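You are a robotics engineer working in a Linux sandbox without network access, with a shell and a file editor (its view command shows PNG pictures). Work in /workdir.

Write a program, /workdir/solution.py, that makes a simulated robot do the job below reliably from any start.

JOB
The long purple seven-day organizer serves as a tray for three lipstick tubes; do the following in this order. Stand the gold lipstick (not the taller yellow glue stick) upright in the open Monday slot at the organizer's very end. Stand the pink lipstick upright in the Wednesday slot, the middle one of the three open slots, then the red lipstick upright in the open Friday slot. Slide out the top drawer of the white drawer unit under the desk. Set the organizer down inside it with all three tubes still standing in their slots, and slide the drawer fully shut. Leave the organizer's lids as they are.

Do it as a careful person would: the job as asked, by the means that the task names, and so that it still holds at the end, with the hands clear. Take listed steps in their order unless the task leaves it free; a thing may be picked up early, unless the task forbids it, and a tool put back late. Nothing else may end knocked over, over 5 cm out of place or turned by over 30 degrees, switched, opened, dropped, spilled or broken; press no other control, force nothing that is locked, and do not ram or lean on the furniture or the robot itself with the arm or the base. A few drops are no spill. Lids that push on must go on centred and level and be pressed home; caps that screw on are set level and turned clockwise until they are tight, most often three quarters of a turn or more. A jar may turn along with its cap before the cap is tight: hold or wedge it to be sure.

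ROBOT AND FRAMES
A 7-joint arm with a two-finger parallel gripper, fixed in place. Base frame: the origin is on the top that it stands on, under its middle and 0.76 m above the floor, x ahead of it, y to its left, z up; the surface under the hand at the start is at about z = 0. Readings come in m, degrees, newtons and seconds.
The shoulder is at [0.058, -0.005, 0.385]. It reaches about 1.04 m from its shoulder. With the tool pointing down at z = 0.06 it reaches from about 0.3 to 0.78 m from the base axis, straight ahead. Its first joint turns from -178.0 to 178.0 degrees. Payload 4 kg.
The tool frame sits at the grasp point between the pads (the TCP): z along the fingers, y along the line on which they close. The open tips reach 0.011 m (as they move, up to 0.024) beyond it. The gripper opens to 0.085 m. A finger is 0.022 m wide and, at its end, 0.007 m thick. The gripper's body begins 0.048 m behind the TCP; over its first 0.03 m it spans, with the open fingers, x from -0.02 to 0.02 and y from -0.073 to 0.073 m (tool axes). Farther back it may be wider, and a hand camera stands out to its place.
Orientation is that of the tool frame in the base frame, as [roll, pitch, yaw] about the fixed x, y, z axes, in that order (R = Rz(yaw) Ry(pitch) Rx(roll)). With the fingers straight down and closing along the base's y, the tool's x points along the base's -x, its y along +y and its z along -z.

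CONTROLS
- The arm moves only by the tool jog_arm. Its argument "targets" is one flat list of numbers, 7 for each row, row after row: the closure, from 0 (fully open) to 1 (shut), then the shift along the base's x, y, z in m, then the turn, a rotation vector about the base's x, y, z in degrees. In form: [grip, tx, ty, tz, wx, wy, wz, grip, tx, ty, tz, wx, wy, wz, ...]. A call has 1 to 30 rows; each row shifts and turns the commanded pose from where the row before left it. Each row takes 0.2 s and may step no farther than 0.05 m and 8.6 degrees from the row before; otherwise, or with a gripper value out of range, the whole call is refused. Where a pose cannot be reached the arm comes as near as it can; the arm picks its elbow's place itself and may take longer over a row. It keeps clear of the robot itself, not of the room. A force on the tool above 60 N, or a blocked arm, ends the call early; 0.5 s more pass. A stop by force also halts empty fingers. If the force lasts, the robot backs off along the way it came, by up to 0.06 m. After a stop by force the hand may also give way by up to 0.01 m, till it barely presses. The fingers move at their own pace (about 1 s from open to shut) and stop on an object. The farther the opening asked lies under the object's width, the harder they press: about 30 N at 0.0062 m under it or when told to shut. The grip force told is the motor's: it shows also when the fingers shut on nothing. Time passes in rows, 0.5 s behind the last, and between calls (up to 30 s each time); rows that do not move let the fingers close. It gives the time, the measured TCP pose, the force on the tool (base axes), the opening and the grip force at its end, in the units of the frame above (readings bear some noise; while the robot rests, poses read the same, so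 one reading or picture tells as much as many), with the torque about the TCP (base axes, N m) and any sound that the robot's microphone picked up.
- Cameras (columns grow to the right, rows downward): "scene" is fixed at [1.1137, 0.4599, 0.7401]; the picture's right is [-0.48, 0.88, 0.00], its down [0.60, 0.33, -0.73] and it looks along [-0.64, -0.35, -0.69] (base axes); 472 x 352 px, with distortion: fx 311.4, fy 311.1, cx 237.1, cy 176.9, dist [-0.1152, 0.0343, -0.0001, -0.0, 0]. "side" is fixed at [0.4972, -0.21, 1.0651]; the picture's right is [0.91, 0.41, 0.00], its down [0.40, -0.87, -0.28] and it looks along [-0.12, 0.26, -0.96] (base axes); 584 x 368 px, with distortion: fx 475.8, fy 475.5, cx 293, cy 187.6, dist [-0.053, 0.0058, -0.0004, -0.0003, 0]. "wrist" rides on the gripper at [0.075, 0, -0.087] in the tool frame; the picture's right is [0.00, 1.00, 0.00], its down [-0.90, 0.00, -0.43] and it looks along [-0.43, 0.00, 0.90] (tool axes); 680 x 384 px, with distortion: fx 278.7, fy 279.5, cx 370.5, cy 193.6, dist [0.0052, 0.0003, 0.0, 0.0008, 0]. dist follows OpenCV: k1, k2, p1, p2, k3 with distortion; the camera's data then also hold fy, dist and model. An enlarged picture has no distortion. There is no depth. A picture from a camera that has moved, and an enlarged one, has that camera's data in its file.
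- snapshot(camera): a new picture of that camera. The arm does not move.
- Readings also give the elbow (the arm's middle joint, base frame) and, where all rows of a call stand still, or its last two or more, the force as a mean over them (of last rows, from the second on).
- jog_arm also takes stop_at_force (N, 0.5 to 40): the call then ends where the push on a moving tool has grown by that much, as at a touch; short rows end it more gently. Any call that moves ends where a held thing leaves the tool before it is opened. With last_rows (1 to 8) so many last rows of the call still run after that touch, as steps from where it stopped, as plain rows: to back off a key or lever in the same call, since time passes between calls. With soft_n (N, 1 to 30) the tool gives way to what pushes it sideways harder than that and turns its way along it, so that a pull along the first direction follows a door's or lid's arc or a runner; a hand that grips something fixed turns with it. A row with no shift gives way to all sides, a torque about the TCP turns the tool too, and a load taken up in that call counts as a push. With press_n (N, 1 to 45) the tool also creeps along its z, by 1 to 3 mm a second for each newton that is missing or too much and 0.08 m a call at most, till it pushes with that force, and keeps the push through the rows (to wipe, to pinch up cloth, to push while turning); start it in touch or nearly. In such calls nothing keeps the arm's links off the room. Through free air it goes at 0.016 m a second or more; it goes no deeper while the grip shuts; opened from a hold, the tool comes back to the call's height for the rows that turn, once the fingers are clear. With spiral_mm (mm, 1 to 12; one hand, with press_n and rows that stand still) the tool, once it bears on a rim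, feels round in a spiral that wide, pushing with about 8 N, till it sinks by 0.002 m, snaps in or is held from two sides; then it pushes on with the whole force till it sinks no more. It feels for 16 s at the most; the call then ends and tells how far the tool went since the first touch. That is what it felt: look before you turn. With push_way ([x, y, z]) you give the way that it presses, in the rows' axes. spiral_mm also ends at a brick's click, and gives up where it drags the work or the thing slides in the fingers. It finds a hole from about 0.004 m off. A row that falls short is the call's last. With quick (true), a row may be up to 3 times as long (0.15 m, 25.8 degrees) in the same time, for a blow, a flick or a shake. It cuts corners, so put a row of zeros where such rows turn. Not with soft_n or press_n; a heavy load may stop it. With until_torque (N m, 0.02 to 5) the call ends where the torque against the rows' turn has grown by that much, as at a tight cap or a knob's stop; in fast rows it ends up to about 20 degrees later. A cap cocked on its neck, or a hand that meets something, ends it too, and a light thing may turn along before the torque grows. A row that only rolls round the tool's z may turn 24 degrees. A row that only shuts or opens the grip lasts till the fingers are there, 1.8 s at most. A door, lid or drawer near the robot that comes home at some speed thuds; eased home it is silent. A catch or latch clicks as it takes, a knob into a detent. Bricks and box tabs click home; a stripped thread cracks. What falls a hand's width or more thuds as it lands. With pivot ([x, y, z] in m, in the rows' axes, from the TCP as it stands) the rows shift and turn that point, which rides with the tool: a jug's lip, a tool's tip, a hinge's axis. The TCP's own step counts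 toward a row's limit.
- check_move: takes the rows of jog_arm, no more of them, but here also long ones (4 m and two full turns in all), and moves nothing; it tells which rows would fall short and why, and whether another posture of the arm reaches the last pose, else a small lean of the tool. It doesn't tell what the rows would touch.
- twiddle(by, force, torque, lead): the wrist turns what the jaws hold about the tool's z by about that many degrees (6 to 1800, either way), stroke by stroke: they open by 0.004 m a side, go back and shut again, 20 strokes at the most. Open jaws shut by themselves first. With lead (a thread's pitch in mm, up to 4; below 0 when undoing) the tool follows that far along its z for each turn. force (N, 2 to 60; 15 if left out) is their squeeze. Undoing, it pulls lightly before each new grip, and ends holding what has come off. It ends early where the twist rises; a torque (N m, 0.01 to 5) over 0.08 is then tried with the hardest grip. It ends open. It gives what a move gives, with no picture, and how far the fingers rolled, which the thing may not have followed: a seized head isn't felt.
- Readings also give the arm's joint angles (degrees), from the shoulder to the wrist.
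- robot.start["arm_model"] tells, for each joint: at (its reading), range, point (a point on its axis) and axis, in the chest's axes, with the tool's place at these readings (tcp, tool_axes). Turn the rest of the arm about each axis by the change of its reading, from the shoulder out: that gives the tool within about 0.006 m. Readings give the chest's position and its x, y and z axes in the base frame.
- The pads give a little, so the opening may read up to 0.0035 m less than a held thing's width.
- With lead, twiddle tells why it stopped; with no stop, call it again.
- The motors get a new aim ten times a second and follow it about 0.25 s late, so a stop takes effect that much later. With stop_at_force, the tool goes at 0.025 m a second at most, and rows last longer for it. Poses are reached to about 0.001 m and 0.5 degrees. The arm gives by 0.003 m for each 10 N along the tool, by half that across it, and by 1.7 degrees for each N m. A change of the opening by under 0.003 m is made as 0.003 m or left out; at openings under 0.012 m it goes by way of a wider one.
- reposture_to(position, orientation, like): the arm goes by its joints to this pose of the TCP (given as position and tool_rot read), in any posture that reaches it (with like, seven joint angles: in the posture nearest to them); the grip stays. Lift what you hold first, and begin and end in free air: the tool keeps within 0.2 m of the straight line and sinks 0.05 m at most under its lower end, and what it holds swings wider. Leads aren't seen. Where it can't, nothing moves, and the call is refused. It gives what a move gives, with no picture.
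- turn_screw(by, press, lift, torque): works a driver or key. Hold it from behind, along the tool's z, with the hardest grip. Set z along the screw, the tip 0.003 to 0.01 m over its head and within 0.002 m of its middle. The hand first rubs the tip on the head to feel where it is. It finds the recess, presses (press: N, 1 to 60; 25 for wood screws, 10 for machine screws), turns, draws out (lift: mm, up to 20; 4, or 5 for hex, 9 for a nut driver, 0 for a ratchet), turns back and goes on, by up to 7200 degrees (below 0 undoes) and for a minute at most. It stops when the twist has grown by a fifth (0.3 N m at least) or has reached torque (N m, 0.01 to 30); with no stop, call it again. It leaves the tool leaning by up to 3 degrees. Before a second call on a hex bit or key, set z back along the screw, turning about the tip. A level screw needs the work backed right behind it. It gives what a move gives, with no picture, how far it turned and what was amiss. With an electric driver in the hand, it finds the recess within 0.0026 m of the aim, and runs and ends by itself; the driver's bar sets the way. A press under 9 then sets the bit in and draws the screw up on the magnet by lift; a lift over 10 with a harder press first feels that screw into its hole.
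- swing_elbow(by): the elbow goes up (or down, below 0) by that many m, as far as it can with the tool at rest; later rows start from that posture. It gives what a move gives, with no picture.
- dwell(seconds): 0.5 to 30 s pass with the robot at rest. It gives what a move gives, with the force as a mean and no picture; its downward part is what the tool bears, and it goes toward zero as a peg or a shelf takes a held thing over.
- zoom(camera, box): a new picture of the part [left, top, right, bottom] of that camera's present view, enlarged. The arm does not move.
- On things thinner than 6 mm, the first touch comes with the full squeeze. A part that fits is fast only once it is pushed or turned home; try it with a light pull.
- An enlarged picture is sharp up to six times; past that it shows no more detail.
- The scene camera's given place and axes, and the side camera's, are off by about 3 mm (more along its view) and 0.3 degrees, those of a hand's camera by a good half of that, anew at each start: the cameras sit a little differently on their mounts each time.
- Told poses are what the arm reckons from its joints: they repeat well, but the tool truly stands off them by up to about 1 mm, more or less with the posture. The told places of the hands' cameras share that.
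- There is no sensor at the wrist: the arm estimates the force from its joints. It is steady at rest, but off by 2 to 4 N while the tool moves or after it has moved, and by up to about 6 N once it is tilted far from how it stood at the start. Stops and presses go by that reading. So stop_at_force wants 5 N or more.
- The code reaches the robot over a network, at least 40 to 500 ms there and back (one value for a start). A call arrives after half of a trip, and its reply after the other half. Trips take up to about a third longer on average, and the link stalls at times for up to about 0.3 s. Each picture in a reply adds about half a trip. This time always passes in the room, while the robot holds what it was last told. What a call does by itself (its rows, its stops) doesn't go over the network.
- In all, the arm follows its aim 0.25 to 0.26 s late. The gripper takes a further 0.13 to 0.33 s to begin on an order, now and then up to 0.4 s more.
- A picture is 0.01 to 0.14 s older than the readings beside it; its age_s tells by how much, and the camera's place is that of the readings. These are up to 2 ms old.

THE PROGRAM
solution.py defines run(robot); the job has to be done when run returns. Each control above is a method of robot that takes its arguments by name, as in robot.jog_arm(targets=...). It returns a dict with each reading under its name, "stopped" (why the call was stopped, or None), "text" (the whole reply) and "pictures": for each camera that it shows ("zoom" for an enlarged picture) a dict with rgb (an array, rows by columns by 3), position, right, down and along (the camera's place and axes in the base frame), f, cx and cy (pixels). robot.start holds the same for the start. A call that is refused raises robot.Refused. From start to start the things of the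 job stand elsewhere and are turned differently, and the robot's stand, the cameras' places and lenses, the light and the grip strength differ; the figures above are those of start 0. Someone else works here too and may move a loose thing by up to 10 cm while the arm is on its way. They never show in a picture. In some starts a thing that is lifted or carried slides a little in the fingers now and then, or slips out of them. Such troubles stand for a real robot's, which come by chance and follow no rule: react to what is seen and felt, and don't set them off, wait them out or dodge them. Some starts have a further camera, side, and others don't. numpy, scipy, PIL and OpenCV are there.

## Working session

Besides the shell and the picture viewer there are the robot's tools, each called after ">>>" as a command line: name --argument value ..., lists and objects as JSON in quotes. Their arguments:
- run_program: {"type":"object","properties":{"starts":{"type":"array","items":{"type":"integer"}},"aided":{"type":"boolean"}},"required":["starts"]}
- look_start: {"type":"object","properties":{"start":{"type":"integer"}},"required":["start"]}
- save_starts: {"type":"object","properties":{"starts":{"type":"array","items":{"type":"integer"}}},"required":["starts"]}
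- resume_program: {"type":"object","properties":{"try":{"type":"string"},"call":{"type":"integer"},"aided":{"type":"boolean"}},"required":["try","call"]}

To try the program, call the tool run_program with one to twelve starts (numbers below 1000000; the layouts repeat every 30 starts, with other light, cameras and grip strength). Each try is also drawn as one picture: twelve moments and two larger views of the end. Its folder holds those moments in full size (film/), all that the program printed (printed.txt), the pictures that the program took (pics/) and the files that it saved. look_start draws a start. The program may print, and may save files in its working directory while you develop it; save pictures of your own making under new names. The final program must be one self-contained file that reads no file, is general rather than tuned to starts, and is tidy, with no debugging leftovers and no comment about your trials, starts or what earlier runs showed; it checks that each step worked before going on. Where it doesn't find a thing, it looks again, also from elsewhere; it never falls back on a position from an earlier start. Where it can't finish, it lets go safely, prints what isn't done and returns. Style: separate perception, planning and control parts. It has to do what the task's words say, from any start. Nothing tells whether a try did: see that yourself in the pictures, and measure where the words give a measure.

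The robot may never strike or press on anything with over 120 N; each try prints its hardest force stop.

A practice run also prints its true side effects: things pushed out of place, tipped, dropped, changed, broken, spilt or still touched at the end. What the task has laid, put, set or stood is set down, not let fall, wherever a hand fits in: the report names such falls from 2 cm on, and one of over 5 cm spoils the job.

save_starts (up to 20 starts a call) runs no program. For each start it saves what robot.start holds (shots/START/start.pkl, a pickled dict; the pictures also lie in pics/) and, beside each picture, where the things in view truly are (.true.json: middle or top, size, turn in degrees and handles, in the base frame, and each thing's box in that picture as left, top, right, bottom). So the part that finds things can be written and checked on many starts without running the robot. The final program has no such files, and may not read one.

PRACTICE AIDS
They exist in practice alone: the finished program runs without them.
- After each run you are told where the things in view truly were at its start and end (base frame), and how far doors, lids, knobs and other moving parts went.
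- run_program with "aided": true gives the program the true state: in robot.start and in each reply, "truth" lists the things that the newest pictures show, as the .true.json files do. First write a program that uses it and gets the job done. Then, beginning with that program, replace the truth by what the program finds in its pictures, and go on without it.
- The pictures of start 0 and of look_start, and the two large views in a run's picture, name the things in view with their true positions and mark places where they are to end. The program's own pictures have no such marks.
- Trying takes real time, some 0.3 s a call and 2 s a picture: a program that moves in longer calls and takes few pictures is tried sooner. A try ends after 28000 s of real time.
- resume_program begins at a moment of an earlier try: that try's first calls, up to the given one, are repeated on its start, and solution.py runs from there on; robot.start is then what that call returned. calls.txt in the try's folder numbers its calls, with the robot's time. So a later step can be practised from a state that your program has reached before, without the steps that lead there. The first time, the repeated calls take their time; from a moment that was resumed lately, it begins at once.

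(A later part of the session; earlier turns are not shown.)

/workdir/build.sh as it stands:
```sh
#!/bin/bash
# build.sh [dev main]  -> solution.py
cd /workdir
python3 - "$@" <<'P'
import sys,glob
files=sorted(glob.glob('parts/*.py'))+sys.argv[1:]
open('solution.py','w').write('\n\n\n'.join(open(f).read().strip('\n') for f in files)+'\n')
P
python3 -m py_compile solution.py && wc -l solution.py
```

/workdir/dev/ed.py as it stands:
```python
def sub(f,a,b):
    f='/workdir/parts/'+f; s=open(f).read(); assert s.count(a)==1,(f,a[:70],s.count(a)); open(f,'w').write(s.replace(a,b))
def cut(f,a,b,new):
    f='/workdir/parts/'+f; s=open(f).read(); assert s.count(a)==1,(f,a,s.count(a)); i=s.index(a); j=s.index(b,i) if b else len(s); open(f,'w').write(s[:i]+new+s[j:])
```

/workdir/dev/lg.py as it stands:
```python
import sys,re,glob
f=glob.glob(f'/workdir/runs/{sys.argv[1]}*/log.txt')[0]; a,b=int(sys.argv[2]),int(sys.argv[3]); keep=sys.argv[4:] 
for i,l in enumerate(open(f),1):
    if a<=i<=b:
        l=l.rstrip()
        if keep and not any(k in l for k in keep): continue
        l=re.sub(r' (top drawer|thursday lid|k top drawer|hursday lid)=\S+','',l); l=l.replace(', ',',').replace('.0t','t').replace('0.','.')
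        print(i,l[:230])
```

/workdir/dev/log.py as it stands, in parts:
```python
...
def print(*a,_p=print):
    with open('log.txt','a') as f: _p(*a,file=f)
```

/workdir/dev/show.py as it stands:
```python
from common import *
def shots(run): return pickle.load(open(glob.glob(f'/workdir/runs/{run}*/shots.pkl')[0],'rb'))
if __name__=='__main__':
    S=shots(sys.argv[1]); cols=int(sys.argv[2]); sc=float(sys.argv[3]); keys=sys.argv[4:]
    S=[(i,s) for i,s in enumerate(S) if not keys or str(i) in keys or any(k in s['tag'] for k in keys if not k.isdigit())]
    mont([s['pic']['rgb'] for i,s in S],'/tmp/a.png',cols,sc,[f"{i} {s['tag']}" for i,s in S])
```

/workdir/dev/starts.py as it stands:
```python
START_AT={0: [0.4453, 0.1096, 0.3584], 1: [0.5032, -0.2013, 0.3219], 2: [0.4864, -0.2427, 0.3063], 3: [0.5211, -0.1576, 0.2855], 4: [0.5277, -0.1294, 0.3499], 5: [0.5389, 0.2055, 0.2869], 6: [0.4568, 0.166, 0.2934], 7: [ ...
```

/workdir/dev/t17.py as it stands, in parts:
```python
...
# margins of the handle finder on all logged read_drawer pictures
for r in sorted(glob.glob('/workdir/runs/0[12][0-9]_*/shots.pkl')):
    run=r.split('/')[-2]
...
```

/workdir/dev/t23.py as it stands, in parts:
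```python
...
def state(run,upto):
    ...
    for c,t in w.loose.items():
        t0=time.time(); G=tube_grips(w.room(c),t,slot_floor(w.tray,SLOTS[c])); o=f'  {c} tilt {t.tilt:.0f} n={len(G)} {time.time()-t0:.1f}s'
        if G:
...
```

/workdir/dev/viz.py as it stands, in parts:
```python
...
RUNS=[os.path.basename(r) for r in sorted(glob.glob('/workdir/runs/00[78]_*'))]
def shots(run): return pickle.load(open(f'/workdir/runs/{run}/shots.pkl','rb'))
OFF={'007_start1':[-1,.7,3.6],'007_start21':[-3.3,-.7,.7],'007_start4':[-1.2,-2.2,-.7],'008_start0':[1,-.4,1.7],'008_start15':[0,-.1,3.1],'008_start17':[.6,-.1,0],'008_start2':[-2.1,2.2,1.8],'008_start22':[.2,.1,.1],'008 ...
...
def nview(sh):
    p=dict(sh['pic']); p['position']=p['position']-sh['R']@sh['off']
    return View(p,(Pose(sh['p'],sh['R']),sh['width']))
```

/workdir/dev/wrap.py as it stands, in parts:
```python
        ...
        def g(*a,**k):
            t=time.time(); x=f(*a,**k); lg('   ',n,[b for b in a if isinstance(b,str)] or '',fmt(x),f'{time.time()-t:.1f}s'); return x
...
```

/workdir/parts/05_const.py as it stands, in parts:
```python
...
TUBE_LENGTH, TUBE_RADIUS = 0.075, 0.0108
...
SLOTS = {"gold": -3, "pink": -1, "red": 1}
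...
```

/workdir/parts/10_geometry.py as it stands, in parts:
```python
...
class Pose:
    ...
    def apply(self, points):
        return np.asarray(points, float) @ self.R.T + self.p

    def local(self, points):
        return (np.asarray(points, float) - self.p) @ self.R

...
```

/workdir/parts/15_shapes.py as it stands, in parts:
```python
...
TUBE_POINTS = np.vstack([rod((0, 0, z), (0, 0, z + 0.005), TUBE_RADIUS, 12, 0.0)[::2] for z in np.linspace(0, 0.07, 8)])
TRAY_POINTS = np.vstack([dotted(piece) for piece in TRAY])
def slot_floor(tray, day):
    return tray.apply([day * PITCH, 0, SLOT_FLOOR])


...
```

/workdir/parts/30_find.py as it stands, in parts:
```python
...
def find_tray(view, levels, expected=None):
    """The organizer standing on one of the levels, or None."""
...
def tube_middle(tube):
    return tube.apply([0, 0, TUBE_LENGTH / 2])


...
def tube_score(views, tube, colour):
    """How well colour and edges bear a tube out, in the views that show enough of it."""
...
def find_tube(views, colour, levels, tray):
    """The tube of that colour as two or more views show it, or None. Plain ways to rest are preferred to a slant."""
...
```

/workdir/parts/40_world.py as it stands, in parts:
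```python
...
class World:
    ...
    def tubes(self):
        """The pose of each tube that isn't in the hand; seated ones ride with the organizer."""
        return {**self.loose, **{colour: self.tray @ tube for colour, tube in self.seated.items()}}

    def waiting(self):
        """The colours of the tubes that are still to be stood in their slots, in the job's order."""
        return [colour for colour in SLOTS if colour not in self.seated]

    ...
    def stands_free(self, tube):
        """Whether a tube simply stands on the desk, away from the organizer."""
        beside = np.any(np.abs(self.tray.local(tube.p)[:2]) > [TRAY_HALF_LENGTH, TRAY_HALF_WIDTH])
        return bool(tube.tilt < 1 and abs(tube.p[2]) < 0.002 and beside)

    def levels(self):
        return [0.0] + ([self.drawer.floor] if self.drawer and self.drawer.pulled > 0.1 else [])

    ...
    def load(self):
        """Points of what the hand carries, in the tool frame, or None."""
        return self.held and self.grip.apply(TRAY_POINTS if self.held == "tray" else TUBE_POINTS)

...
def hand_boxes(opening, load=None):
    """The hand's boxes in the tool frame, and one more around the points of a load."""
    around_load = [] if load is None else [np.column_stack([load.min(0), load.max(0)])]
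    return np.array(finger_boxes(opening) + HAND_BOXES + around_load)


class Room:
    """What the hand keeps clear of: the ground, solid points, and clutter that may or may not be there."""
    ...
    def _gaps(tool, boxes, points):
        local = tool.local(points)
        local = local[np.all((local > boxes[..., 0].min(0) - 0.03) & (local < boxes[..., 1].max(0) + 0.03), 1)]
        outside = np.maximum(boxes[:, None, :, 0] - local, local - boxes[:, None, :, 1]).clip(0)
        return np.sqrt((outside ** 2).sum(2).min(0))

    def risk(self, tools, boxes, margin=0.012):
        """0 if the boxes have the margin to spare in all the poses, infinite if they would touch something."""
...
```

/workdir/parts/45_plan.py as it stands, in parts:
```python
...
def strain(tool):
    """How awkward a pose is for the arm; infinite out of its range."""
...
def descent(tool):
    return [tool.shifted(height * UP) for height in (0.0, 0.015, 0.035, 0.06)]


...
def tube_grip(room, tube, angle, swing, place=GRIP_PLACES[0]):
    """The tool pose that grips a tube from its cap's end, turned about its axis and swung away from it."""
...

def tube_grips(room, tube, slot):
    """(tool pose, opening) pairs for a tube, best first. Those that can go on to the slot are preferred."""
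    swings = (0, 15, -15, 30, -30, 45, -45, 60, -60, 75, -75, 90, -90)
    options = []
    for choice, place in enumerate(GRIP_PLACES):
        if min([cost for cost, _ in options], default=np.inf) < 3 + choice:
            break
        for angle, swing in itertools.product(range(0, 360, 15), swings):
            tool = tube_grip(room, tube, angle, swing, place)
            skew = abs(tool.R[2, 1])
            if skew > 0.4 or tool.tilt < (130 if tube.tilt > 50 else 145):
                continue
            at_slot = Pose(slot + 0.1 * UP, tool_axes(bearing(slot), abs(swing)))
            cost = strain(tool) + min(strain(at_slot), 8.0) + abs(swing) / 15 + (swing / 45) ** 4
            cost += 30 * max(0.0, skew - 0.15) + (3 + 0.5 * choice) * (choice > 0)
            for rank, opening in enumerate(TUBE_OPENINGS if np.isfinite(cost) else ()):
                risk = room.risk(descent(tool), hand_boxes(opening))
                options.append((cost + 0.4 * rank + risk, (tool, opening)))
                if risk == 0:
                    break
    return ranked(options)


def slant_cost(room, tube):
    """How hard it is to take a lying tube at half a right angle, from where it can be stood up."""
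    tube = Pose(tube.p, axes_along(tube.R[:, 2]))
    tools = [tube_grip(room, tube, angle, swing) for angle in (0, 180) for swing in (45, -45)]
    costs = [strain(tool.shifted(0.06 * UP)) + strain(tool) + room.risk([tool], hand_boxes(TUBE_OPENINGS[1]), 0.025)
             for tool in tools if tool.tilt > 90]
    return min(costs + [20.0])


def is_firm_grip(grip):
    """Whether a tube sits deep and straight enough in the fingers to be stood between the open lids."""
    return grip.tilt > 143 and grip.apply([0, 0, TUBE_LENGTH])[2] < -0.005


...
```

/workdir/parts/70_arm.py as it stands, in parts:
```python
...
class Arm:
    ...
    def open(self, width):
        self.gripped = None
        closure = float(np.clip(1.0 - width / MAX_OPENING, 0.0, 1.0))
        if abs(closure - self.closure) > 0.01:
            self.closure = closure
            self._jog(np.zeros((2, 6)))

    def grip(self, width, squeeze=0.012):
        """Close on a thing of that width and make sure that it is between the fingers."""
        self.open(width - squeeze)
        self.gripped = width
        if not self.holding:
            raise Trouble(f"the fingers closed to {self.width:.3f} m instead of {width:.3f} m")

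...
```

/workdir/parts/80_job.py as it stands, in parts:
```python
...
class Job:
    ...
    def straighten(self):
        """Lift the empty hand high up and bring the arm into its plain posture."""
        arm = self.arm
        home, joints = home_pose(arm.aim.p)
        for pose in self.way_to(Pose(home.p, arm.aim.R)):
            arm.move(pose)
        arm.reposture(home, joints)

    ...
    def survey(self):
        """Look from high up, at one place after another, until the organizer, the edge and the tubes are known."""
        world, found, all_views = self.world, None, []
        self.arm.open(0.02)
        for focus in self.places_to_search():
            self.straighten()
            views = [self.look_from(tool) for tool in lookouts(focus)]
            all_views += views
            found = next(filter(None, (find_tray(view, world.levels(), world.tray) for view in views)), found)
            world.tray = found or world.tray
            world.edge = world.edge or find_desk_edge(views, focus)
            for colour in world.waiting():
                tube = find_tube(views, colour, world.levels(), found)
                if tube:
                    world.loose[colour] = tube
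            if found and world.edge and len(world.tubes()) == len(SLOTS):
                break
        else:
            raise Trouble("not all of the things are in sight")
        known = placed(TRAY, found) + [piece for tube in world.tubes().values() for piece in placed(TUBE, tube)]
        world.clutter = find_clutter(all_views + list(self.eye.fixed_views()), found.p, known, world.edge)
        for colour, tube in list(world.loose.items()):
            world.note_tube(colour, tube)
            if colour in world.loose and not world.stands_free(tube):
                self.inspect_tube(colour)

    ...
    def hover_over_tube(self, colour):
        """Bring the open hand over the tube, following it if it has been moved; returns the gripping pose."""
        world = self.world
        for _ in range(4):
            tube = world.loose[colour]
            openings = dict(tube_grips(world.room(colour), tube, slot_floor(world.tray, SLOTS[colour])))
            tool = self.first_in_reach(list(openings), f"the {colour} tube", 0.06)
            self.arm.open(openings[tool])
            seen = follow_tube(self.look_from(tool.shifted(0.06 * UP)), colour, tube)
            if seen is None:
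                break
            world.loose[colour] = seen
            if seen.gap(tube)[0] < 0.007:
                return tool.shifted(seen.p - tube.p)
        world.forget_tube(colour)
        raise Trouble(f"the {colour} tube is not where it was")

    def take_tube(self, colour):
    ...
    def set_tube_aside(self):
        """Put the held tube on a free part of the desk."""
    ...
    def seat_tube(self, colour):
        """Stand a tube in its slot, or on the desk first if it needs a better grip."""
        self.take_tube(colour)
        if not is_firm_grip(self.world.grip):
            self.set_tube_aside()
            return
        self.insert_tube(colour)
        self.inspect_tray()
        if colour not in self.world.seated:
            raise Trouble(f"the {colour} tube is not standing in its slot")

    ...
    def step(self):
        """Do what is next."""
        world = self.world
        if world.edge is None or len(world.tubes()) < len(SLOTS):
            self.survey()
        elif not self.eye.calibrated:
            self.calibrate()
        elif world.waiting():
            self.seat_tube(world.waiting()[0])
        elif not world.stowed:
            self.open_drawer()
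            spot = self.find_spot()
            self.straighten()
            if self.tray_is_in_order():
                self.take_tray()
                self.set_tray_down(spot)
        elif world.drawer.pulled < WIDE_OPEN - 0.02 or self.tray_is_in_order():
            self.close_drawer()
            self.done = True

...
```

```bash
cd /workdir/dev && python3 lg.py 025_start6 128 170 | grep -v PIC | cut -c1-130 | awk 'NR<28 || NR>36'
```

```text
129     follow_tube ['pink'] ([735.7,49.1,3.6] y89.6 t81.0) .1s
130 173 take_tube<seat_tube 3 [.7358,.0928,.0992] [-180,-9,89] F [2,-1,1] w .0332 0 [-4,71,-25,45,16,66,78]
131 176 take_tube<seat_tube 12 [.7362,.093,.05] [180,-9,90] F [1,-1,1] w .0332 0 [-4,75,-25,46,17,61,79]
132 178 take_tube<seat_tube 2 [.7362,.0929,.05] [180,-9,90] F [1,0,1] w .0208 37 [-4,75,-25,46,17,61,79]
133 180 take_tube<seat_tube 6 [.7359,.0923,.0901] [-180,-9,90] F [0,0,1] w .0208 38 [-4,72,-25,45,16,65,79]
135     held_tube ['pink'] ([735.6,48.3,71.7] y92.5 t82.3) .1s
136 183 set_tube_aside<seat_tube 4 [.7361,.092,.1297] [-180,-9,90] F [1,-1,0] w .0208 37 [-4,69,-26,44,16,69,79]
137 189 set_tube_aside<seat_tube 26 [.613,.0756,.1294] [4,-88,101] F [-2,1,4] w .0208 37 [52,94,35,54,-140,-89,45]
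138 190 set_tube_aside<seat_tube 4 [.6133,.0737,.0857] [7,-88,98] F [-3,-2,3] w .0208 37 [50,100,33,47,-140,-91,44]
140     held_tube ['pink'] ([614.4,68.9,5.5] y-75.1 t11.9) .1s
141 192 set_tube_aside<seat_tube 6 [.6121,.0808,.0536] [0,-77,105] F [-2,0,3] w .0208 37 [44,117,38,20,-136,-109,51]
142 194 set_tube_aside<seat_tube 23 [.6116,.0805,.0435] [0,-77,105] F [0,-2,4] w .0208 37 [42,119,38,13,-135,-112,53] ['stopped in
143 196 release_tube<set_tube_aside 2 [.6116,.0806,.0434] [0,-77,105] F [0,-2,3] w .034 0 [42,119,38,13,-135,-112,53]
144 198 release_tube<set_tube_aside 4 [.612,.0805,.0395] [0,-77,105] F [-2,-1,3] w .034 0 [41,121,39,9,-134,-113,54]
145 200 release_tube<set_tube_aside 7 [.6118,.081,.0742] [0,-77,105] F [-1,-2,3] w .034 0 [46,112,36,28,-135,-106,48]
147     tube_clings ['pink'] False .0s
148 201 release_tube<set_tube_aside 5 [.6119,.0808,.1094] [0,-77,105] F [-2,2,3] w .034 0 [49,106,37,39,-136,-102,46]
149     unreachable ([614.6,69.0,58.0] y-.0 t18.0)
150     unreachable ([614.6,69.0,58.0] y15.0 t18.0)
151     unreachable ([614.6,69.0,58.0] y-15.0 t18.0)
152     unreachable ([614.6,69.0,58.0] y3.0 t18.0)
153     unreachable ([614.6,69.0,58.0] y-3.0 t18.0)
154     unreachable ([614.6,69.0,58.0] y45.0 t18.0)
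155     unreachable ([614.6,69.0,58.0] y-45.0 t18.0)
156     unreachable ([614.6,69.0,58.0] y6.0 t18.0)
157     unreachable ([614.6,69.0,58.0] y-6.0 t18.0)
158     unreachable ([614.6,69.0,58.0] y75.0 t18.0)
168     unreachable ([611.5,69.0,57.6] y-.0 t165.0)
169 ## Trouble: there is no clear way to the pink tube
170 208 let_go<recover 7 [.6121,.0808,.1598] [0,-77,105] F [-1,-2,4] w .034 0 [51,99,36,49,-134,-98,45]
```

```bash
cd /workdir/dev && python3 - <<'E'
from ed import *
sub('45_plan.py','''            cost += 30 * max(0.0, skew - 0.15) + (3 + 0.5 * choice) * (choice > 0)
''','''            cost += 30 * max(0.0, skew - 0.15) + (3 + 0.5 * choice) * (choice > 0)
            cost += room.risk([tool], hand_boxes(2 * TUBE_RADIUS), margin=0.003)
''')
sub('45_plan.py','''def tube_grips(room, tube, slot):
    """(tool pose, opening) pairs for a tube, best first. Those that can go on to the slot are preferred."""
''','''def tube_grips(world, colour):
    """(tool pose, opening) pairs for a tube, best first. Those that can go on to its slot are preferred."""
    room, tube, slot = world.room(colour), world.loose[colour], slot_floor(world.tray, SLOTS[colour])
''')
sub('45_plan.py','def slant_cost(room, tube):','''def next_tube(world):
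    """The tube to move next: one that has fallen on the organizer and can be gripped, else the first that waits."""
    strays = [colour for colour in reversed(world.waiting()) if world.rests_on_tray(world.loose[colour])]
    return next((colour for colour in strays if tube_grips(world, colour)), world.waiting()[0])


def slant_cost(room, tube):''')
sub('40_world.py','''    def levels(self):''','''    def rests_on_tray(self, tube):
        return bool(self.tray.local(tube_middle(tube))[2] > 0.018 and not self.stands_free(tube))

    def levels(self):''')
sub('80_job.py','tube_grips(world.room(colour), tube, slot_floor(world.tray, SLOTS[colour]))','tube_grips(world, colour)')
sub('80_job.py','''        """Stand a tube in its slot, or on the desk first if it needs a better grip."""
        self.take_tube(colour)
        if not is_firm_grip(self.world.grip):
            self.set_tube_aside()
            return
''','''        """Stand a tube in its slot, or on the desk first if it needs a better grip or its turn has not come."""
        self.take_tube(colour)
        if colour != self.world.waiting()[0] or not is_firm_grip(self.world.grip):
            self.set_tube_aside()
            self.straighten()
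            return
''')
sub('80_job.py','self.seat_tube(world.waiting()[0])','self.seat_tube(next_tube(world))')
sub('80_job.py','''                tube = find_tube(views, colour, world.levels(), found)
                if tube:
                    world.loose[colour] = tube
''','''                tube, before = find_tube(views, colour, world.levels(), found), world.loose.get(colour)
                if tube and not (before and np.linalg.norm(tube_middle(tube) - tube_middle(before)) < 0.02):
                    world.loose[colour] = tube
''')
E
sed -i 's/tube_grips(w.room(c),t,slot_floor(w.tray,SLOTS\[c\]))/tube_grips(w,c)/' t23.py; python3 t23.py | cut -c1-170; head -30 t14.py
```

```text
025_start6 125 seated []
  red tilt 0 n=97 0.2s op 0.05 tooltilt 0 skew 0.00 swing 0 tcp-in-tube [ 0.  0. 46.] firm True risk 0.0 aside 10 stand 10
  gold tilt 31 n=146 0.7s op 0.029 tooltilt 4 skew 0.07 swing 30 tcp-in-tube [-0. -0. 46.] firm True risk 1.7 aside 10 stand 10
  pink tilt 81 n=216 1.2s op 0.05 tooltilt 21 skew 0.00 swing 60 tcp-in-tube [-5.  0. 49.] firm False risk 0.8 aside 20 stand 10
025_start6 230 seated []
  red tilt 0 n=97 0.2s op 0.05 tooltilt 0 skew 0.00 swing 0 tcp-in-tube [ 0.  0. 46.] firm True risk 0.0 aside 10 stand 10
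  pink tilt 81 n=176 0.9s op 0.05 tooltilt 38 skew 0.26 swing 45 tcp-in-tube [ 0.  0. 46.] firm False risk 0.5 aside 10 stand 10
  gold tilt 40 n=16 0.7s op 0.05 tooltilt 28 skew 0.27 swing 60 tcp-in-tube [-5.  3. 49.] firm False risk 1.8 aside 10 stand 10
025_start11 168 seated ['gold']
  pink tilt 55 n=76 0.4s op 0.05 tooltilt 40 skew 0.00 swing 15 tcp-in-tube [-0.  0. 46.] firm True risk 1.8 aside 10 stand 10
  red tilt 86 n=8 0.7s op 0.05 tooltilt 11 skew 0.00 swing 75 tcp-in-tube [-6.  0. 39.] firm False risk 4.1 aside 10 stand 0
025_start11 203 seated ['gold', 'pink']
  red tilt 86 n=4 0.6s op 0.033 tooltilt 4 skew 0.00 swing 90 tcp-in-tube [-6. -0. 37.] firm False risk 4.1 aside 10 stand 0
025_start12 259 seated ['red']
  gold tilt 38 n=0 0.8s
  pink tilt 42 n=0 1.0s
018_start4 150 seated ['gold']
  pink tilt 0 n=152 0.5s op 0.05 tooltilt 0 skew 0.00 swing 0 tcp-in-tube [ 0.  0. 46.] firm True risk 0.0 aside 10 stand 10
  red tilt 0 n=94 0.2s op 0.05 tooltilt 0 skew 0.00 swing 0 tcp-in-tube [ 0.  0. 46.] firm True risk 0.0 aside 10 stand 10
from viz import *
import time,multiprocessing as mp
def cands(V,c,tray):
    g=[g for v in V for g in resting_guesses(v,c,[0.0],tray)]
    g=sorted(g,key=lambda g:-tube_score(V,g[0],c))[:6]; l=leaning_guesses(V,c,[0.0]) if len(V)>1 else []
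    def best(G):
        P=[fit(V,TUBE,a,c,f,reach=0.006) for a,f in G]
        return max([(tube_score(V,p,c),p) for p in P],key=lambda x:x[0],default=(0,None))
    return best(g),best(l)
def f(x): return f"{x[0]:.2f}"+(f"@{(tube_middle(x[1])*100).round().astype(int).tolist()}t{x[1].tilt:.0f}".replace(' ','') if x[0]>0.5 else '')
def one(run):
    S=nshots(run); row=[]
    idx=[i for i,s in enumerate(S) if s['tag'].startswith('survey')][:3]
    for c in SLOTS:
        V=[nview(S[k]) for k in idx]; tray=true_org(S[idx[0]])
        p=find_tube(V,c,[0.0],tray)
        if p is None: row.append(c+' none'); continue
        for v in V:
            m=v.silhouette(placed(TUBE,p),4); v.rgb=cv2.inpaint(v.rgb.astype(np.uint8),m.astype(np.uint8),5,cv2.INPAINT_TELEA).astype(np.float32); v.maps={}
        a,b=cands(V,c,tray); s=max((cands([v],c,tray)[0] for v in V),key=lambda x:x[0])
        row.append(f'{c} {f(a)} L{f(b)} 1v{f(s)}')
    return run+' '+' | '.join(row)
runs=[os.path.basename(r) for p in sys.argv[1:] for r in sorted(glob.glob(f'/workdir/runs/{p}*'))]
with mp.Pool(2) as P:
    for o in P.imap(one,runs): print(o)
```

```bash
cd /workdir && cat > dev/f1.py <<'E'
def STOP(c): return (('>take_tube',c,1) if c!='tray' else ('>open_drawer',c,1),'stop')
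FAULTS={
 6:[(('hover_over_slot','pink',1),'drop',90,25),STOP('tray')],
 11:[(('travel<hover_over_slot','red',3),'drop',180,15),STOP('tray')],
 14:[(('travel<hover_over_slot','pink',3),'drop',0,8),STOP('tray')],
 15:[(('travel<hover_over_slot','gold',3),'drop',90,8),STOP('pink')],
 17:[(('hover_over_slot','red',1),'drop',200,10),STOP('tray')],
}
E
./build.sh dev/starts.py dev/f1.py dev/wrap.py dev/fault.py
```

```text
1846 solution.py
```

>>> run_program --starts '[6,11,14,15,17]' --aided true

```text
start 6: the program ran to its end; ended at 162 s after 109 calls; force stops 0; side effects: none; picture: runs/026_start6/film.png
truly, at the start (base frame, m): lipstick middle [0.49, -0.05, 0.033], turned 0.0 degrees; pill organizer Monday cell top [0.763, 0.122, 0.004], turned -108.0 degrees; lipstick middle [0.65, -0.06, 0.033], turned 0.0 degrees; pill organizer Wednesday cell top [0.744, 0.063, 0.004], turned -108.0 degrees; lipstick middle [0.47, 0.04, 0.033], turned 0.0 degrees; pill organizer Friday cell top [0.726, 0.003, 0.004], turned -108.0 degrees; desk top drawer middle [0.765, -0.13, -0.171], slid to 0.0 (shut 0.0, open 0.447); pill organizer middle [0.735, 0.033, 0.01], turned -108.0 degrees; lipstick cap middle [0.47, 0.04, 0.052], turned 0.0 degrees; lipstick cap middle [0.49, -0.05, 0.052], turned 0.0 degrees; lipstick cap middle [0.65, -0.06, 0.052], turned 0.0 degrees; pill organizer tuesday lid middle [0.751, 0.093, 0.022], turned to -0.0 degrees (shut 0.0, open 125.0); pill organizer thursday lid middle [0.732, 0.034, 0.022], turned to -0.0 degrees (shut 0.0, open 125.0); badge press lever middle [0.43, -0.207, 0.117], turned to -0.0 degrees (shut 0.0, open 21.0); pill organizer saturday lid middle [0.713, -0.025, 0.022], turned to -0.0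 degrees (shut 0.0, open 125.0); pill organizer wednesday lid middle [0.777, 0.052, 0.039], turned to 125.0 degrees (shut 0.0, open 125.0)
truly, at the end (base frame, m): lipstick middle [0.763, 0.123, 0.037], turned 135.0 degrees; pill organizer Monday cell top [0.763, 0.122, 0.004], turned -108.0 degrees; lipstick middle [0.745, 0.063, 0.037], turned -15.0 degrees; pill organizer Wednesday cell top [0.744, 0.063, 0.004], turned -108.0 degrees; lipstick middle [0.726, 0.0, 0.037], turned -15.0 degrees; pill organizer Friday cell top [0.726, 0.003, 0.004], turned -108.0 degrees; desk top drawer middle [0.765, -0.13, -0.171], slid to 0.0 (shut 0.0, open 0.447); pill organizer middle [0.735, 0.033, 0.01], turned -108.0 degrees; lipstick cap middle [0.745, 0.063, 0.056], turned -15.0 degrees; lipstick cap middle [0.726, 0.0, 0.056], turned -15.0 degrees; pill organizer friday lid middle [0.758, -0.007, 0.039], turned to 125.0 degrees (shut 0.0, open 125.0); pill organizer wednesday lid middle [0.777, 0.052, 0.039], turned to 125.0 degrees (shut 0.0, open 125.0); pill organizer thursday lid middle [0.732, 0.034, 0.022], turned to -0.0 degrees (shut 0.0, open 125.0); lipstick cap middle [0.763, 0.123, 0.056], turned 135.0 degrees; pill organizer saturday lid middle [0.714, -0.025, 0.022], turned to -0.0 degrees (shut 0.0, open 125.0); pill organizer tuesday lid middle [0.751, 0.093, 0.022], turned to -0.0 degrees (shut 0.0, open 125.0)
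truly, parts that move: desk top drawer slides from 0 (shut) to 447 (open) mm: 0 at the start, 0 to 0 on the way, 0 at the end; pill organizer tuesday lid turns from 0 (shut) to 125 (open) degrees: -0 at the start, -0 to -0 on the way, -0 at the end; pill organizer thursday lid turns from 0 (shut) to 125 (open) degrees: -0 at the start, -0 to -0 on the way, -0 at the end; badge press lever turns from 0 (shut) to 21 (open) degrees: -0 at the start, -0 to -0 on the way, -0 at the end; pill organizer saturday lid turns from 0 (shut) to 125 (open) degrees: -0 at the start, -0 to -0 on the way, -0 at the end; pill organizer wednesday lid turns from 0 (shut) to 125 (open) degrees: 125 at the start, 125 to 125 on the way, 125 at the end; pill organizer monday lid turns from 0 (shut) to 125 (open) degrees: 125 at the start, 125 to 125 on the way, 125 at the end; pill organizer friday lid turns from 0 (shut) to 125 (open) degrees: 125 at the start, 125 to 125 on the way, 125 at the end
FAULT (('hover_over_slot', 'pink', 1), 'drop', 90, 25)
FAULT (('>open_drawer', 'tray', 1), 'stop')
STOPPED

start 11: the program ran to its end; ended at 378 s after 210 calls; force stops 0; side effects: lipstick tipped; lipstick was dropped, not set down; picture: runs/026_start11/film.png
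truly, at the start (base frame, m): lipstick middle [0.44, -0.05, 0.033], turned 0.0 degrees; pill organizer Monday cell top [0.546, 0.04, 0.004], turned -15.0 degrees; lipstick middle [0.6, -0.06, 0.033], turned 0.0 degrees; pill organizer Wednesday cell top [0.606, 0.023, 0.004], turned -15.0 degrees; lipstick middle [0.42, 0.04, 0.033], turned 0.0 degrees; pill organizer Friday cell top [0.666, 0.007, 0.004], turned -15.0 degrees; desk top drawer middle [0.715, -0.13, -0.171], slid to 0.0 (shut 0.0, open 0.447); pill organizer middle [0.636, 0.015, 0.01], turned -15.0 degrees; lipstick cap middle [0.42, 0.04, 0.052], turned 0.0 degrees; pill organizer monday lid middle [0.555, 0.072, 0.039], turned to 125.0 degrees (shut 0.0, open 125.0); lipstick cap middle [0.44, -0.05, 0.052], turned 0.0 degrees; pill organizer wednesday lid middle [0.615, 0.056, 0.039], turned to 125.0 degrees (shut 0.0, open 125.0); pill organizer tuesday lid middle [0.575, 0.028, 0.022], turned to -0.0 degrees (shut 0.0, open 125.0); lipstick cap middle [0.6, -0.06, 0.052], turned 0.0 degrees; pill organizer friday lid middle [0.675, 0.04, 0.039], turned to 125.0 degrees (shut 0.0, open 125.0); pill organizer thursday lid middle [0.635, 0.012, 0.022], turned to -0.0 degrees (shut 0.0, open 125.0)
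truly, at the end (base frame, m): lipstick middle [0.546, 0.042, 0.037], turned 75.0 degrees; pill organizer Monday cell top [0.546, 0.04, 0.004], turned -15.0 degrees; lipstick middle [0.605, 0.018, 0.037], turned 56.0 degrees; pill organizer Wednesday cell top [0.606, 0.024, 0.004], turned -15.0 degrees; lipstick middle [0.655, 0.02, 0.034], turned -113.0 degrees; pill organizer Friday cell top [0.666, 0.007, 0.004], turned -15.0 degrees; desk top drawer middle [0.715, -0.13, -0.171], slid to 0.0 (shut 0.0, open 0.447); pill organizer middle [0.636, 0.015, 0.01], turned -15.0 degrees; lipstick cap middle [0.605, 0.018, 0.056], turned 56.0 degrees; lipstick cap middle [0.638, 0.027, 0.034], turned -113.0 degrees; pill organizer wednesday lid middle [0.615, 0.056, 0.039], turned to 125.0 degrees (shut 0.0, open 125.0); pill organizer friday lid middle [0.675, 0.04, 0.039], turned to 125.0 degrees (shut 0.0, open 125.0); pill organizer thursday lid middle [0.635, 0.013, 0.022], turned to -0.0 degrees (shut 0.0, open 125.0); lipstick cap middle [0.546, 0.042, 0.056], turned 75.0 degrees; pill organizer tuesday lid middle [0.575, 0.029, 0.022], turned to -0.0 degrees (shut 0.0, open 125.0); pill organizer saturday lid middle [0.695, -0.004, 0.022], turned to -0.0 degrees (shut 0.0, open 125.0)
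truly, parts that move: desk top drawer slides from 0 (shut) to 447 (open) mm: 0 at the start, 0 to 0 on the way, 0 at the end; pill organizer monday lid turns from 0 (shut) to 125 (open) degrees: 125 at the start, 125 to 125 on the way, 125 at the end; pill organizer wednesday lid turns from 0 (shut) to 125 (open) degrees: 125 at the start, 125 to 125 on the way, 125 at the end; pill organizer tuesday lid turns from 0 (shut) to 125 (open) degrees: -0 at the start, -0 to -0 on the way, -0 at the end; pill organizer friday lid turns from 0 (shut) to 125 (open) degrees: 125 at the start, 125 to 125 on the way, 125 at the end; pill organizer thursday lid turns from 0 (shut) to 125 (open) degrees: -0 at the start, -0 to -0 on the way, -0 at the end; badge press lever turns from 0 (shut) to 21 (open) degrees: -0 at the start, -0 to -0 on the way, -0 at the end; seal embosser lever turns from 0 (shut) to 7 (open) degrees: -0 at the start, -0 to -0 on the way, -0 at the end
FAULT (('travel<hover_over_slot', 'red', 3), 'drop', 180, 15)
Trouble: the fingers have lost what they held
Trouble: there is no clear way to the red tube
Trouble: there is no clear way to the red tube
Trouble: there is no clear way to the red tube
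Trouble: there is no clear way to the red tube
Trouble: there is no clear way to the red tube
Trouble: there is no clear way to the red tube
Trouble: there is no clear way to the red tube
Trouble: there is no clear way to the red tube
Trouble: there is no clear way to the red tube
Trouble: there is no clear way to the red tube
Not done: standing the red tube in its slot, putting the organizer in the drawer, shutting the drawer on it.
UNUSED [(('>open_drawer', 'tray', 1), 'stop')]

start 14: the program ran to its end; ended at 155 s after 108 calls; force stops 0; side effects: none; picture: runs/026_start14/film.png
truly, at the start (base frame, m): lipstick middle [0.44, -0.05, 0.033], turned 0.0 degrees; pill organizer Monday cell top [0.574, 0.099, 0.004], turned -20.0 degrees; lipstick middle [0.6, -0.06, 0.033], turned 0.0 degrees; pill organizer Wednesday cell top [0.633, 0.078, 0.004], turned -20.0 degrees; lipstick middle [0.42, 0.04, 0.033], turned 0.0 degrees; pill organizer Friday cell top [0.691, 0.058, 0.004], turned -20.0 degrees; desk top drawer middle [0.715, -0.13, -0.171], slid to 0.0 (shut 0.0, open 0.447); pill organizer middle [0.662, 0.068, 0.01], turned -20.0 degrees; lipstick cap middle [0.42, 0.04, 0.052], turned 0.0 degrees; pill organizer monday lid middle [0.586, 0.131, 0.039], turned to 125.0 degrees (shut 0.0, open 125.0); lipstick cap middle [0.44, -0.05, 0.052], turned 0.0 degrees; pill organizer tuesday lid middle [0.603, 0.086, 0.022], turned to -0.0 degrees (shut 0.0, open 125.0); pill organizer wednesday lid middle [0.644, 0.11, 0.039], turned to 125.0 degrees (shut 0.0, open 125.0)
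truly, at the end (base frame, m): lipstick middle [0.575, 0.101, 0.037], turned 30.0 degrees; pill organizer Monday cell top [0.574, 0.099, 0.004], turned -20.0 degrees; lipstick middle [0.63, 0.08, 0.037], turned 75.0 degrees; pill organizer Wednesday cell top [0.633, 0.078, 0.004], turned -20.0 degrees; lipstick middle [0.692, 0.058, 0.037], turned 75.0 degrees; pill organizer Friday cell top [0.691, 0.058, 0.004], turned -20.0 degrees; desk top drawer middle [0.715, -0.13, -0.171], slid to 0.0 (shut 0.0, open 0.447); pill organizer middle [0.662, 0.068, 0.01], turned -20.0 degrees; lipstick cap middle [0.692, 0.058, 0.056], turned 75.0 degrees; lipstick cap middle [0.63, 0.08, 0.056], turned 75.0 degrees; pill organizer friday lid middle [0.703, 0.09, 0.039], turned to 125.0 degrees (shut 0.0, open 125.0); pill organizer wednesday lid middle [0.644, 0.11, 0.039], turned to 125.0 degrees (shut 0.0, open 125.0); pill organizer thursday lid middle [0.661, 0.065, 0.022], turned to -0.0 degrees (shut 0.0, open 125.0); lipstick cap middle [0.575, 0.101, 0.056], turned 30.0 degrees; pill organizer saturday lid middle [0.719, 0.044, 0.022], turned to -0.0 degrees (shut 0.0, open 125.0); pill organizer tuesday lid middle [0.603, 0.086, 0.022], turned to -0.0 degrees (shut 0.0, open 125.0)
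truly, parts that move: desk top drawer slides from 0 (shut) to 447 (open) mm: 0 at the start, 0 to 0 on the way, 0 at the end; pill organizer monday lid turns from 0 (shut) to 125 (open) degrees: 125 at the start, 125 to 125 on the way, 125 at the end; pill organizer tuesday lid turns from 0 (shut) to 125 (open) degrees: -0 at the start, -0 to -0 on the way, -0 at the end; pill organizer wednesday lid turns from 0 (shut) to 125 (open) degrees: 125 at the start, 125 to 125 on the way, 125 at the end; pill organizer friday lid turns from 0 (shut) to 125 (open) degrees: 125 at the start, 125 to 125 on the way, 125 at the end; pill organizer thursday lid turns from 0 (shut) to 125 (open) degrees: -0 at the start, -0 to -0 on the way, -0 at the end; pill organizer saturday lid turns from 0 (shut) to 125 (open) degrees: -0 at the start, -0 to -0 on the way, -0 at the end; seal embosser lever turns from 0 (shut) to 7 (open) degrees: -0 at the start, -0 to -0 on the way, -0 at the end
FAULT (('>open_drawer', 'tray', 1), 'stop')
STOPPED
UNUSED [(('travel<hover_over_slot', 'pink', 3), 'drop', 0, 8)]

start 15: the program ran to its end; ended at 105 s after 73 calls; force stops 0; side effects: none; picture: runs/026_start15/film.png
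truly, at the start (base frame, m): lipstick middle [0.44, -0.05, 0.033], turned 0.0 degrees; pill organizer Monday cell top [0.759, 0.059, 0.004], turned 167.0 degrees; lipstick middle [0.6, -0.06, 0.033], turned 0.0 degrees; pill organizer Wednesday cell top [0.698, 0.073, 0.004], turned 167.0 degrees; lipstick middle [0.42, 0.04, 0.033], turned 0.0 degrees; pill organizer Friday cell top [0.638, 0.087, 0.004], turned 167.0 degrees; desk top drawer middle [0.715, -0.13, -0.171], slid to 0.0 (shut 0.0, open 0.447); pill organizer middle [0.668, 0.08, 0.01], turned 167.0 degrees; pill organizer friday lid middle [0.63, 0.054, 0.039], turned to 125.0 degrees (shut 0.0, open 125.0); pill organizer saturday lid middle [0.608, 0.097, 0.022], turned to -0.0 degrees (shut 0.0, open 125.0); pill organizer sunday lid middle [0.578, 0.104, 0.022], turned to -0.0 degrees (shut 0.0, open 125.0); lipstick cap middle [0.6, -0.06, 0.052], turned 0.0 degrees; pill organizer wednesday lid middle [0.69, 0.04, 0.039], turned to 125.0 degrees (shut 0.0, open 125.0); pill organizer thursday lid middle [0.669, 0.083, 0.022], turned to -0.0 degrees (shut 0.0, open 125.0); lipstick cap middle [0.42, 0.04, 0.052], turned 0.0 degrees; pill organizer tuesday lid middle [0.729, 0.069, 0.022], turned to -0.0 degrees (shut 0.0, open 125.0)
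truly, at the end (base frame, m): lipstick middle [0.759, 0.059, 0.037], turned 75.0 degrees; pill organizer Monday cell top [0.759, 0.059, 0.004], turned 167.0 degrees; lipstick middle [0.6, -0.06, 0.033], turned 0.0 degrees; pill organizer Wednesday cell top [0.698, 0.073, 0.004], turned 167.0 degrees; lipstick middle [0.42, 0.04, 0.033], turned 0.0 degrees; pill organizer Friday cell top [0.638, 0.087, 0.004], turned 167.0 degrees; desk top drawer middle [0.715, -0.13, -0.171], slid to 0.0 (shut 0.0, open 0.447); pill organizer middle [0.668, 0.08, 0.01], turned 167.0 degrees; pill organizer friday lid middle [0.63, 0.054, 0.039], turned to 125.0 degrees (shut 0.0, open 125.0); pill organizer wednesday lid middle [0.69, 0.04, 0.039], turned to 125.0 degrees (shut 0.0, open 125.0); pill organizer thursday lid middle [0.669, 0.083, 0.022], turned to -0.0 degrees (shut 0.0, open 125.0); lipstick cap middle [0.759, 0.059, 0.056], turned 75.0 degrees; pill organizer saturday lid middle [0.608, 0.097, 0.022], turned to -0.0 degrees (shut 0.0, open 125.0); pill organizer tuesday lid middle [0.729, 0.069, 0.022], turned to -0.0 degrees (shut 0.0, open 125.0); pill organizer monday lid middle [0.751, 0.026, 0.039], turned to 125.0 degrees (shut 0.0, open 125.0); pill organizer sunday lid middle [0.578, 0.104, 0.022], turned to -0.0 degrees (shut 0.0, open 125.0)
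truly, parts that move: desk top drawer slides from 0 (shut) to 447 (open) mm: 0 at the start, 0 to 0 on the way, 0 at the end; pill organizer friday lid turns from 0 (shut) to 125 (open) degrees: 125 at the start, 125 to 125 on the way, 125 at the end; pill organizer saturday lid turns from 0 (shut) to 125 (open) degrees: -0 at the start, -0 to -0 on the way, -0 at the end; pill organizer sunday lid turns from 0 (shut) to 125 (open) degrees: -0 at the start, -0 to -0 on the way, -0 at the end; pill organizer wednesday lid turns from 0 (shut) to 125 (open) degrees: 125 at the start, 125 to 125 on the way, 125 at the end; pill organizer thursday lid turns from 0 (shut) to 125 (open) degrees: -0 at the start, -0 to -0 on the way, -0 at the end; pill organizer tuesday lid turns from 0 (shut) to 125 (open) degrees: -0 at the start, -0 to -0 on the way, -0 at the end; seal embosser lever turns from 0 (shut) to 7 (open) degrees: -0 at the start, -0 to -0 on the way, -0 at the end
FAULT (('>take_tube', 'pink', 1), 'stop')
STOPPED
UNUSED [(('travel<hover_over_slot', 'gold', 3), 'drop', 90, 8)]

start 17: the program ran to its end; ended at 183 s after 107 calls; force stops 0; side effects: none; picture: runs/026_start17/film.png
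truly, at the start (base frame, m): lipstick middle [0.347, 0.276, 0.033], turned 45.0 degrees; pill organizer Monday cell top [0.294, 0.41, 0.004], turned 53.0 degrees; lipstick middle [0.467, 0.382, 0.033], turned 45.0 degrees; pill organizer Wednesday cell top [0.331, 0.46, 0.004], turned 53.0 degrees; lipstick middle [0.269, 0.325, 0.033], turned 45.0 degrees; pill organizer Friday cell top [0.369, 0.509, 0.004], turned 53.0 degrees; desk top drawer middle [0.598, 0.413, -0.171], slid to 0.0 (shut 0.0, open 0.447); pill organizer middle [0.35, 0.484, 0.01], turned 53.0 degrees; badge press lever middle [0.415, 0.122, 0.117], turned to -0.0 degrees (shut 0.0, open 21.0); badge press middle [0.445, 0.092, 0.07], turned -135.0 degrees; seal embosser lever middle [0.494, 0.256, 0.046], turned to -0.0 degrees (shut 0.0, open 7.0); jewelry cleaner lid middle [0.593, -0.086, 0.094], turned to -0.0 degrees (shut 0.0, open 105.0); jewelry cleaner start button middle [0.517, -0.057, 0.042], slid to -0.0 (shut 0.0, open 0.002); gel polish cap middle [0.283, -0.014, 0.057], turned -135.0 degrees; nail polish cap middle [0.251, 0.032, 0.057], turned -135.0 degrees; lipstick cap middle [0.347, 0.276, 0.052], turned 45.0 degrees
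truly, at the end (base frame, m): lipstick middle [0.293, 0.411, 0.037], turned 135.0 degrees; pill organizer Monday cell top [0.294, 0.41, 0.004], turned 53.0 degrees; lipstick middle [0.331, 0.461, 0.037], turned 135.0 degrees; pill organizer Wednesday cell top [0.331, 0.46, 0.004], turned 53.0 degrees; lipstick middle [0.373, 0.509, 0.037], turned 132.0 degrees; pill organizer Friday cell top [0.369, 0.509, 0.004], turned 53.0 degrees; desk top drawer middle [0.598, 0.413, -0.171], slid to 0.0 (shut 0.0, open 0.447); pill organizer middle [0.35, 0.484, 0.01], turned 53.0 degrees; lipstick cap middle [0.331, 0.461, 0.056], turned 135.0 degrees; lipstick cap middle [0.373, 0.509, 0.056], turned 132.0 degrees; pill organizer wednesday lid middle [0.304, 0.48, 0.039], turned to 125.0 degrees (shut 0.0, open 125.0); pill organizer friday lid middle [0.342, 0.53, 0.039], turned to 125.0 degrees (shut 0.0, open 125.0); pill organizer thursday lid middle [0.353, 0.482, 0.022], turned to -0.0 degrees (shut 0.0, open 125.0); lipstick cap middle [0.293, 0.411, 0.056], turned 135.0 degrees; pill organizer tuesday lid middle [0.315, 0.433, 0.022], turned to -0.0 degrees (shut 0.0, open 125.0); pill organizer saturday lid middle [0.39, 0.532, 0.022], turned to -0.0 degrees (shut 0.0, open 125.0)
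truly, parts that move: desk top drawer slides from 0 (shut) to 447 (open) mm: 0 at the start, 0 to 0 on the way, 0 at the end; badge press lever turns from 0 (shut) to 21 (open) degrees: -0 at the start, -0 to -0 on the way, -0 at the end; seal embosser lever turns from 0 (shut) to 7 (open) degrees: -0 at the start, -0 to -0 on the way, -0 at the end; jewelry cleaner lid turns from 0 (shut) to 105 (open) degrees: -0 at the start, -0 to -0 on the way, -0 at the end; jewelry cleaner start button slides from 0 (shut) to 2 (open) mm: -0 at the start, -0 to -0 on the way, -0 at the end; pill organizer monday lid turns from 0 (shut) to 125 (open) degrees: 125 at the start, 125 to 125 on the way, 125 at the end; pill organizer wednesday lid turns from 0 (shut) to 125 (open) degrees: 125 at the start, 125 to 125 on the way, 125 at the end; pill organizer friday lid turns from 0 (shut) to 125 (open) degrees: 125 at the start, 125 to 125 on the way, 125 at the end
FAULT (('hover_over_slot', 'red', 1), 'drop', 200, 10)
Trouble: the fingers have lost what they held
FAULT (('>open_drawer', 'tray', 1), 'stop')
STOPPED
```

```bash
cd /workdir/dev && python3 lg.py 026_start11 112 215 find_tube cap_first '##' follow_tube unreach held_tube tube_in_slot | cut -c1-110 | head -24; cat > t25.py <<'E'
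from t23 import *
n=[i for i,l in enumerate(open('/workdir/runs/026_start11/log.txt')) if 'no clear way' in l][0]
w=state('026_start11',n); c='red'; t=w.loose[c]; print(list(w.seated),w.tray.local(t.p).round(3),(t.R[:,2]@w.tray.R).round(2),len(tube_grips(w,c)))
room=w.room(c); R=[]
parts={'tray':w.tray.apply(TRAY_POINTS),**{k:v.apply(TUBE_POINTS) for k,v in w.tubes().items() if k!=c}}
for place in GRIP_PLACES:
  for angle,swing in itertools.product(range(0,360,15),(45,-45,60,-60,75,-75,90,-90)):
    tool=tube_grip(room,t,angle,swing,place)
    if abs(tool.R[2,1])>0.4 or tool.tilt<130 or not np.isfinite(strain(tool)): continue
    for op in (.033,.029,.0216):
      B=hand_boxes(op); g={k:min(Room._gaps(x,B,P).min(initial=.03) for x in descent(tool)) for k,P in parts.items()}
      if op>.025: R.append((round(min(g.values())*1e3,1),op,place,angle,swing,round(180-tool.tilt),round(tool.R[2,1],2),{k:round(v*1e3) for k,v in g.items()}))
[print('  ',r) for r in sorted(R,key=lambda r:-r[0])[:4]]
E
python3 t25.py | sed 's/np.float64//g'
```

```text
112 ## FAULT (('travel<hover_over_slot','red',3),'drop',180,15)
113 ## Trouble: the fingers have lost what they held
123     tube_in_slot ['gold'] ([545.0,41.0,4.4] y-15.2 t.0) .0s
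124     tube_in_slot ['pink'] ([604.1,17.5,4.4] y-15.2 t.0) .0s
125     tube_in_slot ['red'] None .0s
138     find_tube ['red'] ([681.6,2.9,17.2] y135.0 t71.5) .8s
147     find_tube ['red'] ([684.7,5.9,33.2] y76.9 t88.9) 1.1s
148     cap_first ['red'] ([684.7,5.9,33.6] y157.1 t89.3) .0s
149 ## Trouble: there is no clear way to the red tube
158     tube_in_slot ['gold'] ([545.0,41.2,4.4] y-15.2 t.0) .0s
159     tube_in_slot ['pink'] ([604.0,17.6,4.4] y-15.2 t.0) .0s
160 ## Trouble: there is no clear way to the red tube
169     tube_in_slot ['gold'] ([544.9,41.0,4.3] y-15.2 t.0) .0s
170     tube_in_slot ['pink'] ([604.1,17.5,4.3] y-15.2 t.0) .0s
171 ## Trouble: there is no clear way to the red tube
180     tube_in_slot ['gold'] ([545.2,4.9,4.4] y-15.2 t.0) .0s
181     tube_in_slot ['pink'] ([604.3,17.4,4.4] y-15.2 t.0) .0s
182 ## Trouble: there is no clear way to the red tube
191     tube_in_slot ['gold'] ([544.8,41.0,4.2] y-15.2 t.0) .0s
192     tube_in_slot ['pink'] ([604.0,17.5,4.2] y-15.2 t.0) .0s
193 ## Trouble: there is no clear way to the red tube
202     tube_in_slot ['gold'] ([545.1,41.1,4.4] y-15.2 t.0) .1s
203     tube_in_slot ['pink'] ([604.1,17.6,4.4] y-15.2 t.0) .0s
204 ## Trouble: there is no clear way to the red tube
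['gold', 'pink'] [0.05  0.007 0.035] [-0.99  0.14  0.01] 0
   ((0.0), 0.033, (0.046, 0.012), 0, -45, 44, (0.0), {'tray': 0, 'gold': 0, 'pink': 0})
   ((0.0), 0.029, (0.046, 0.012), 0, -45, 44, (0.0), {'tray': 0, 'gold': 0, 'pink': 0})
   ((0.0), 0.033, (0.046, 0.012), 0, -60, 29, (0.0), {'tray': 0, 'gold': 18, 'pink': 0})
   ((0.0), 0.029, (0.046, 0.012), 0, -60, 29, (0.0), {'tray': 0, 'gold': 18, 'pink': 0})
```

```bash
cd /workdir/dev && cat > t26.py <<'E'
from viz import *
import re,multiprocessing as mp
def one(r):
    run=r.split('/')[-2]
    try: L=open(r.replace('shots.pkl','log.txt')).read()
    except Exception: return None
    S=pickle.load(open(r,'rb'))[:3]
    if len(S)<3 or not all(s['tag'].startswith('survey') and 'png' in s['pic'] for s in S) or S[0]['p'][1]>0.3 and 'start8' in run: return None
    for s in S: s['pic']['rgb']=cv2.imdecode(s['pic'].pop('png'),1)
    V=[nview(s) for s in S]; tray=next(filter(None,(find_tray(v,[0.0]) for v in V)),None)
    if tray is None: return None
    o=[]
    for c in SLOTS:
        m=re.search(r"follow_tube \['%s'\] \(\[(.*?)\]"%c,L); t=find_tube(V,c,[0.0],tray)
        if m is None: continue
        if t is None: o.append((c,'none')); continue
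        o.append((c,round(float(tube_score(V,t,c)),2),round(float(np.linalg.norm(t.p*1e3-eval(m.group(1))))),round(t.tilt)))
    return run,o
with mp.Pool(2) as P: R=[x for x in P.map(one,sorted(glob.glob('/workdir/runs/0[12][0-9]_*/shots.pkl'))) if x]
A=[(run,)+x for run,o in R for x in o]; print(len(R),len(A))
print([a for a in A if a[2]=='none' or a[3]>5 or a[4]>0]); print(sorted([a for a in A if a[2]!='none'],key=lambda a:a[2])[:6])
E
python3 t26.py
```

```text
37 60
[('025_start13', 'gold', 0.9, 6, 0), ('025_start13', 'red', 0.77, 7, 0)]
[('020_start4117', 'red', 0.72, 2, 0), ('025_start11', 'gold', 0.72, 1, 0), ('026_start11', 'gold', 0.72, 0, 0), ('019_start3', 'red', 0.73, 3, 0), ('020_start1033', 'red', 0.73, 2, 0), ('020_start5229', 'red', 0.74, 2, 0)]
```

```bash
cd /workdir && ./build.sh && awk 'length>120{print FILENAME": "FNR}' solution.py; python3 -m pyflakes solution.py 2>&1 | head; python3 - <<'E'
import ast,re
src=open('/workdir/solution.py').read(); t=ast.parse(src)
names=set()
for n in ast.walk(t):
    if isinstance(n,(ast.FunctionDef,ast.ClassDef)): names.add(n.name)
for n in t.body:
    if isinstance(n,ast.Assign):
        for x in ast.walk(n.targets[0]):
            if isinstance(x,ast.Name): names.add(x.id)
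print([n for n in names if len(re.findall(r'\b'+n+r'\b',src))<2])
print([l.strip() for l in src.split('\n') if re.search(r'\b(trial|truth|debug|start \d|open\(["\']|pickle)',l)])
E
cp solution.py old/solution_027.py; rm -rf old/parts_027; cp -r parts old/parts_027
```

```text
1721 solution.py
python3.13: No module named pyflakes
['run', '__matmul__']
[]
```

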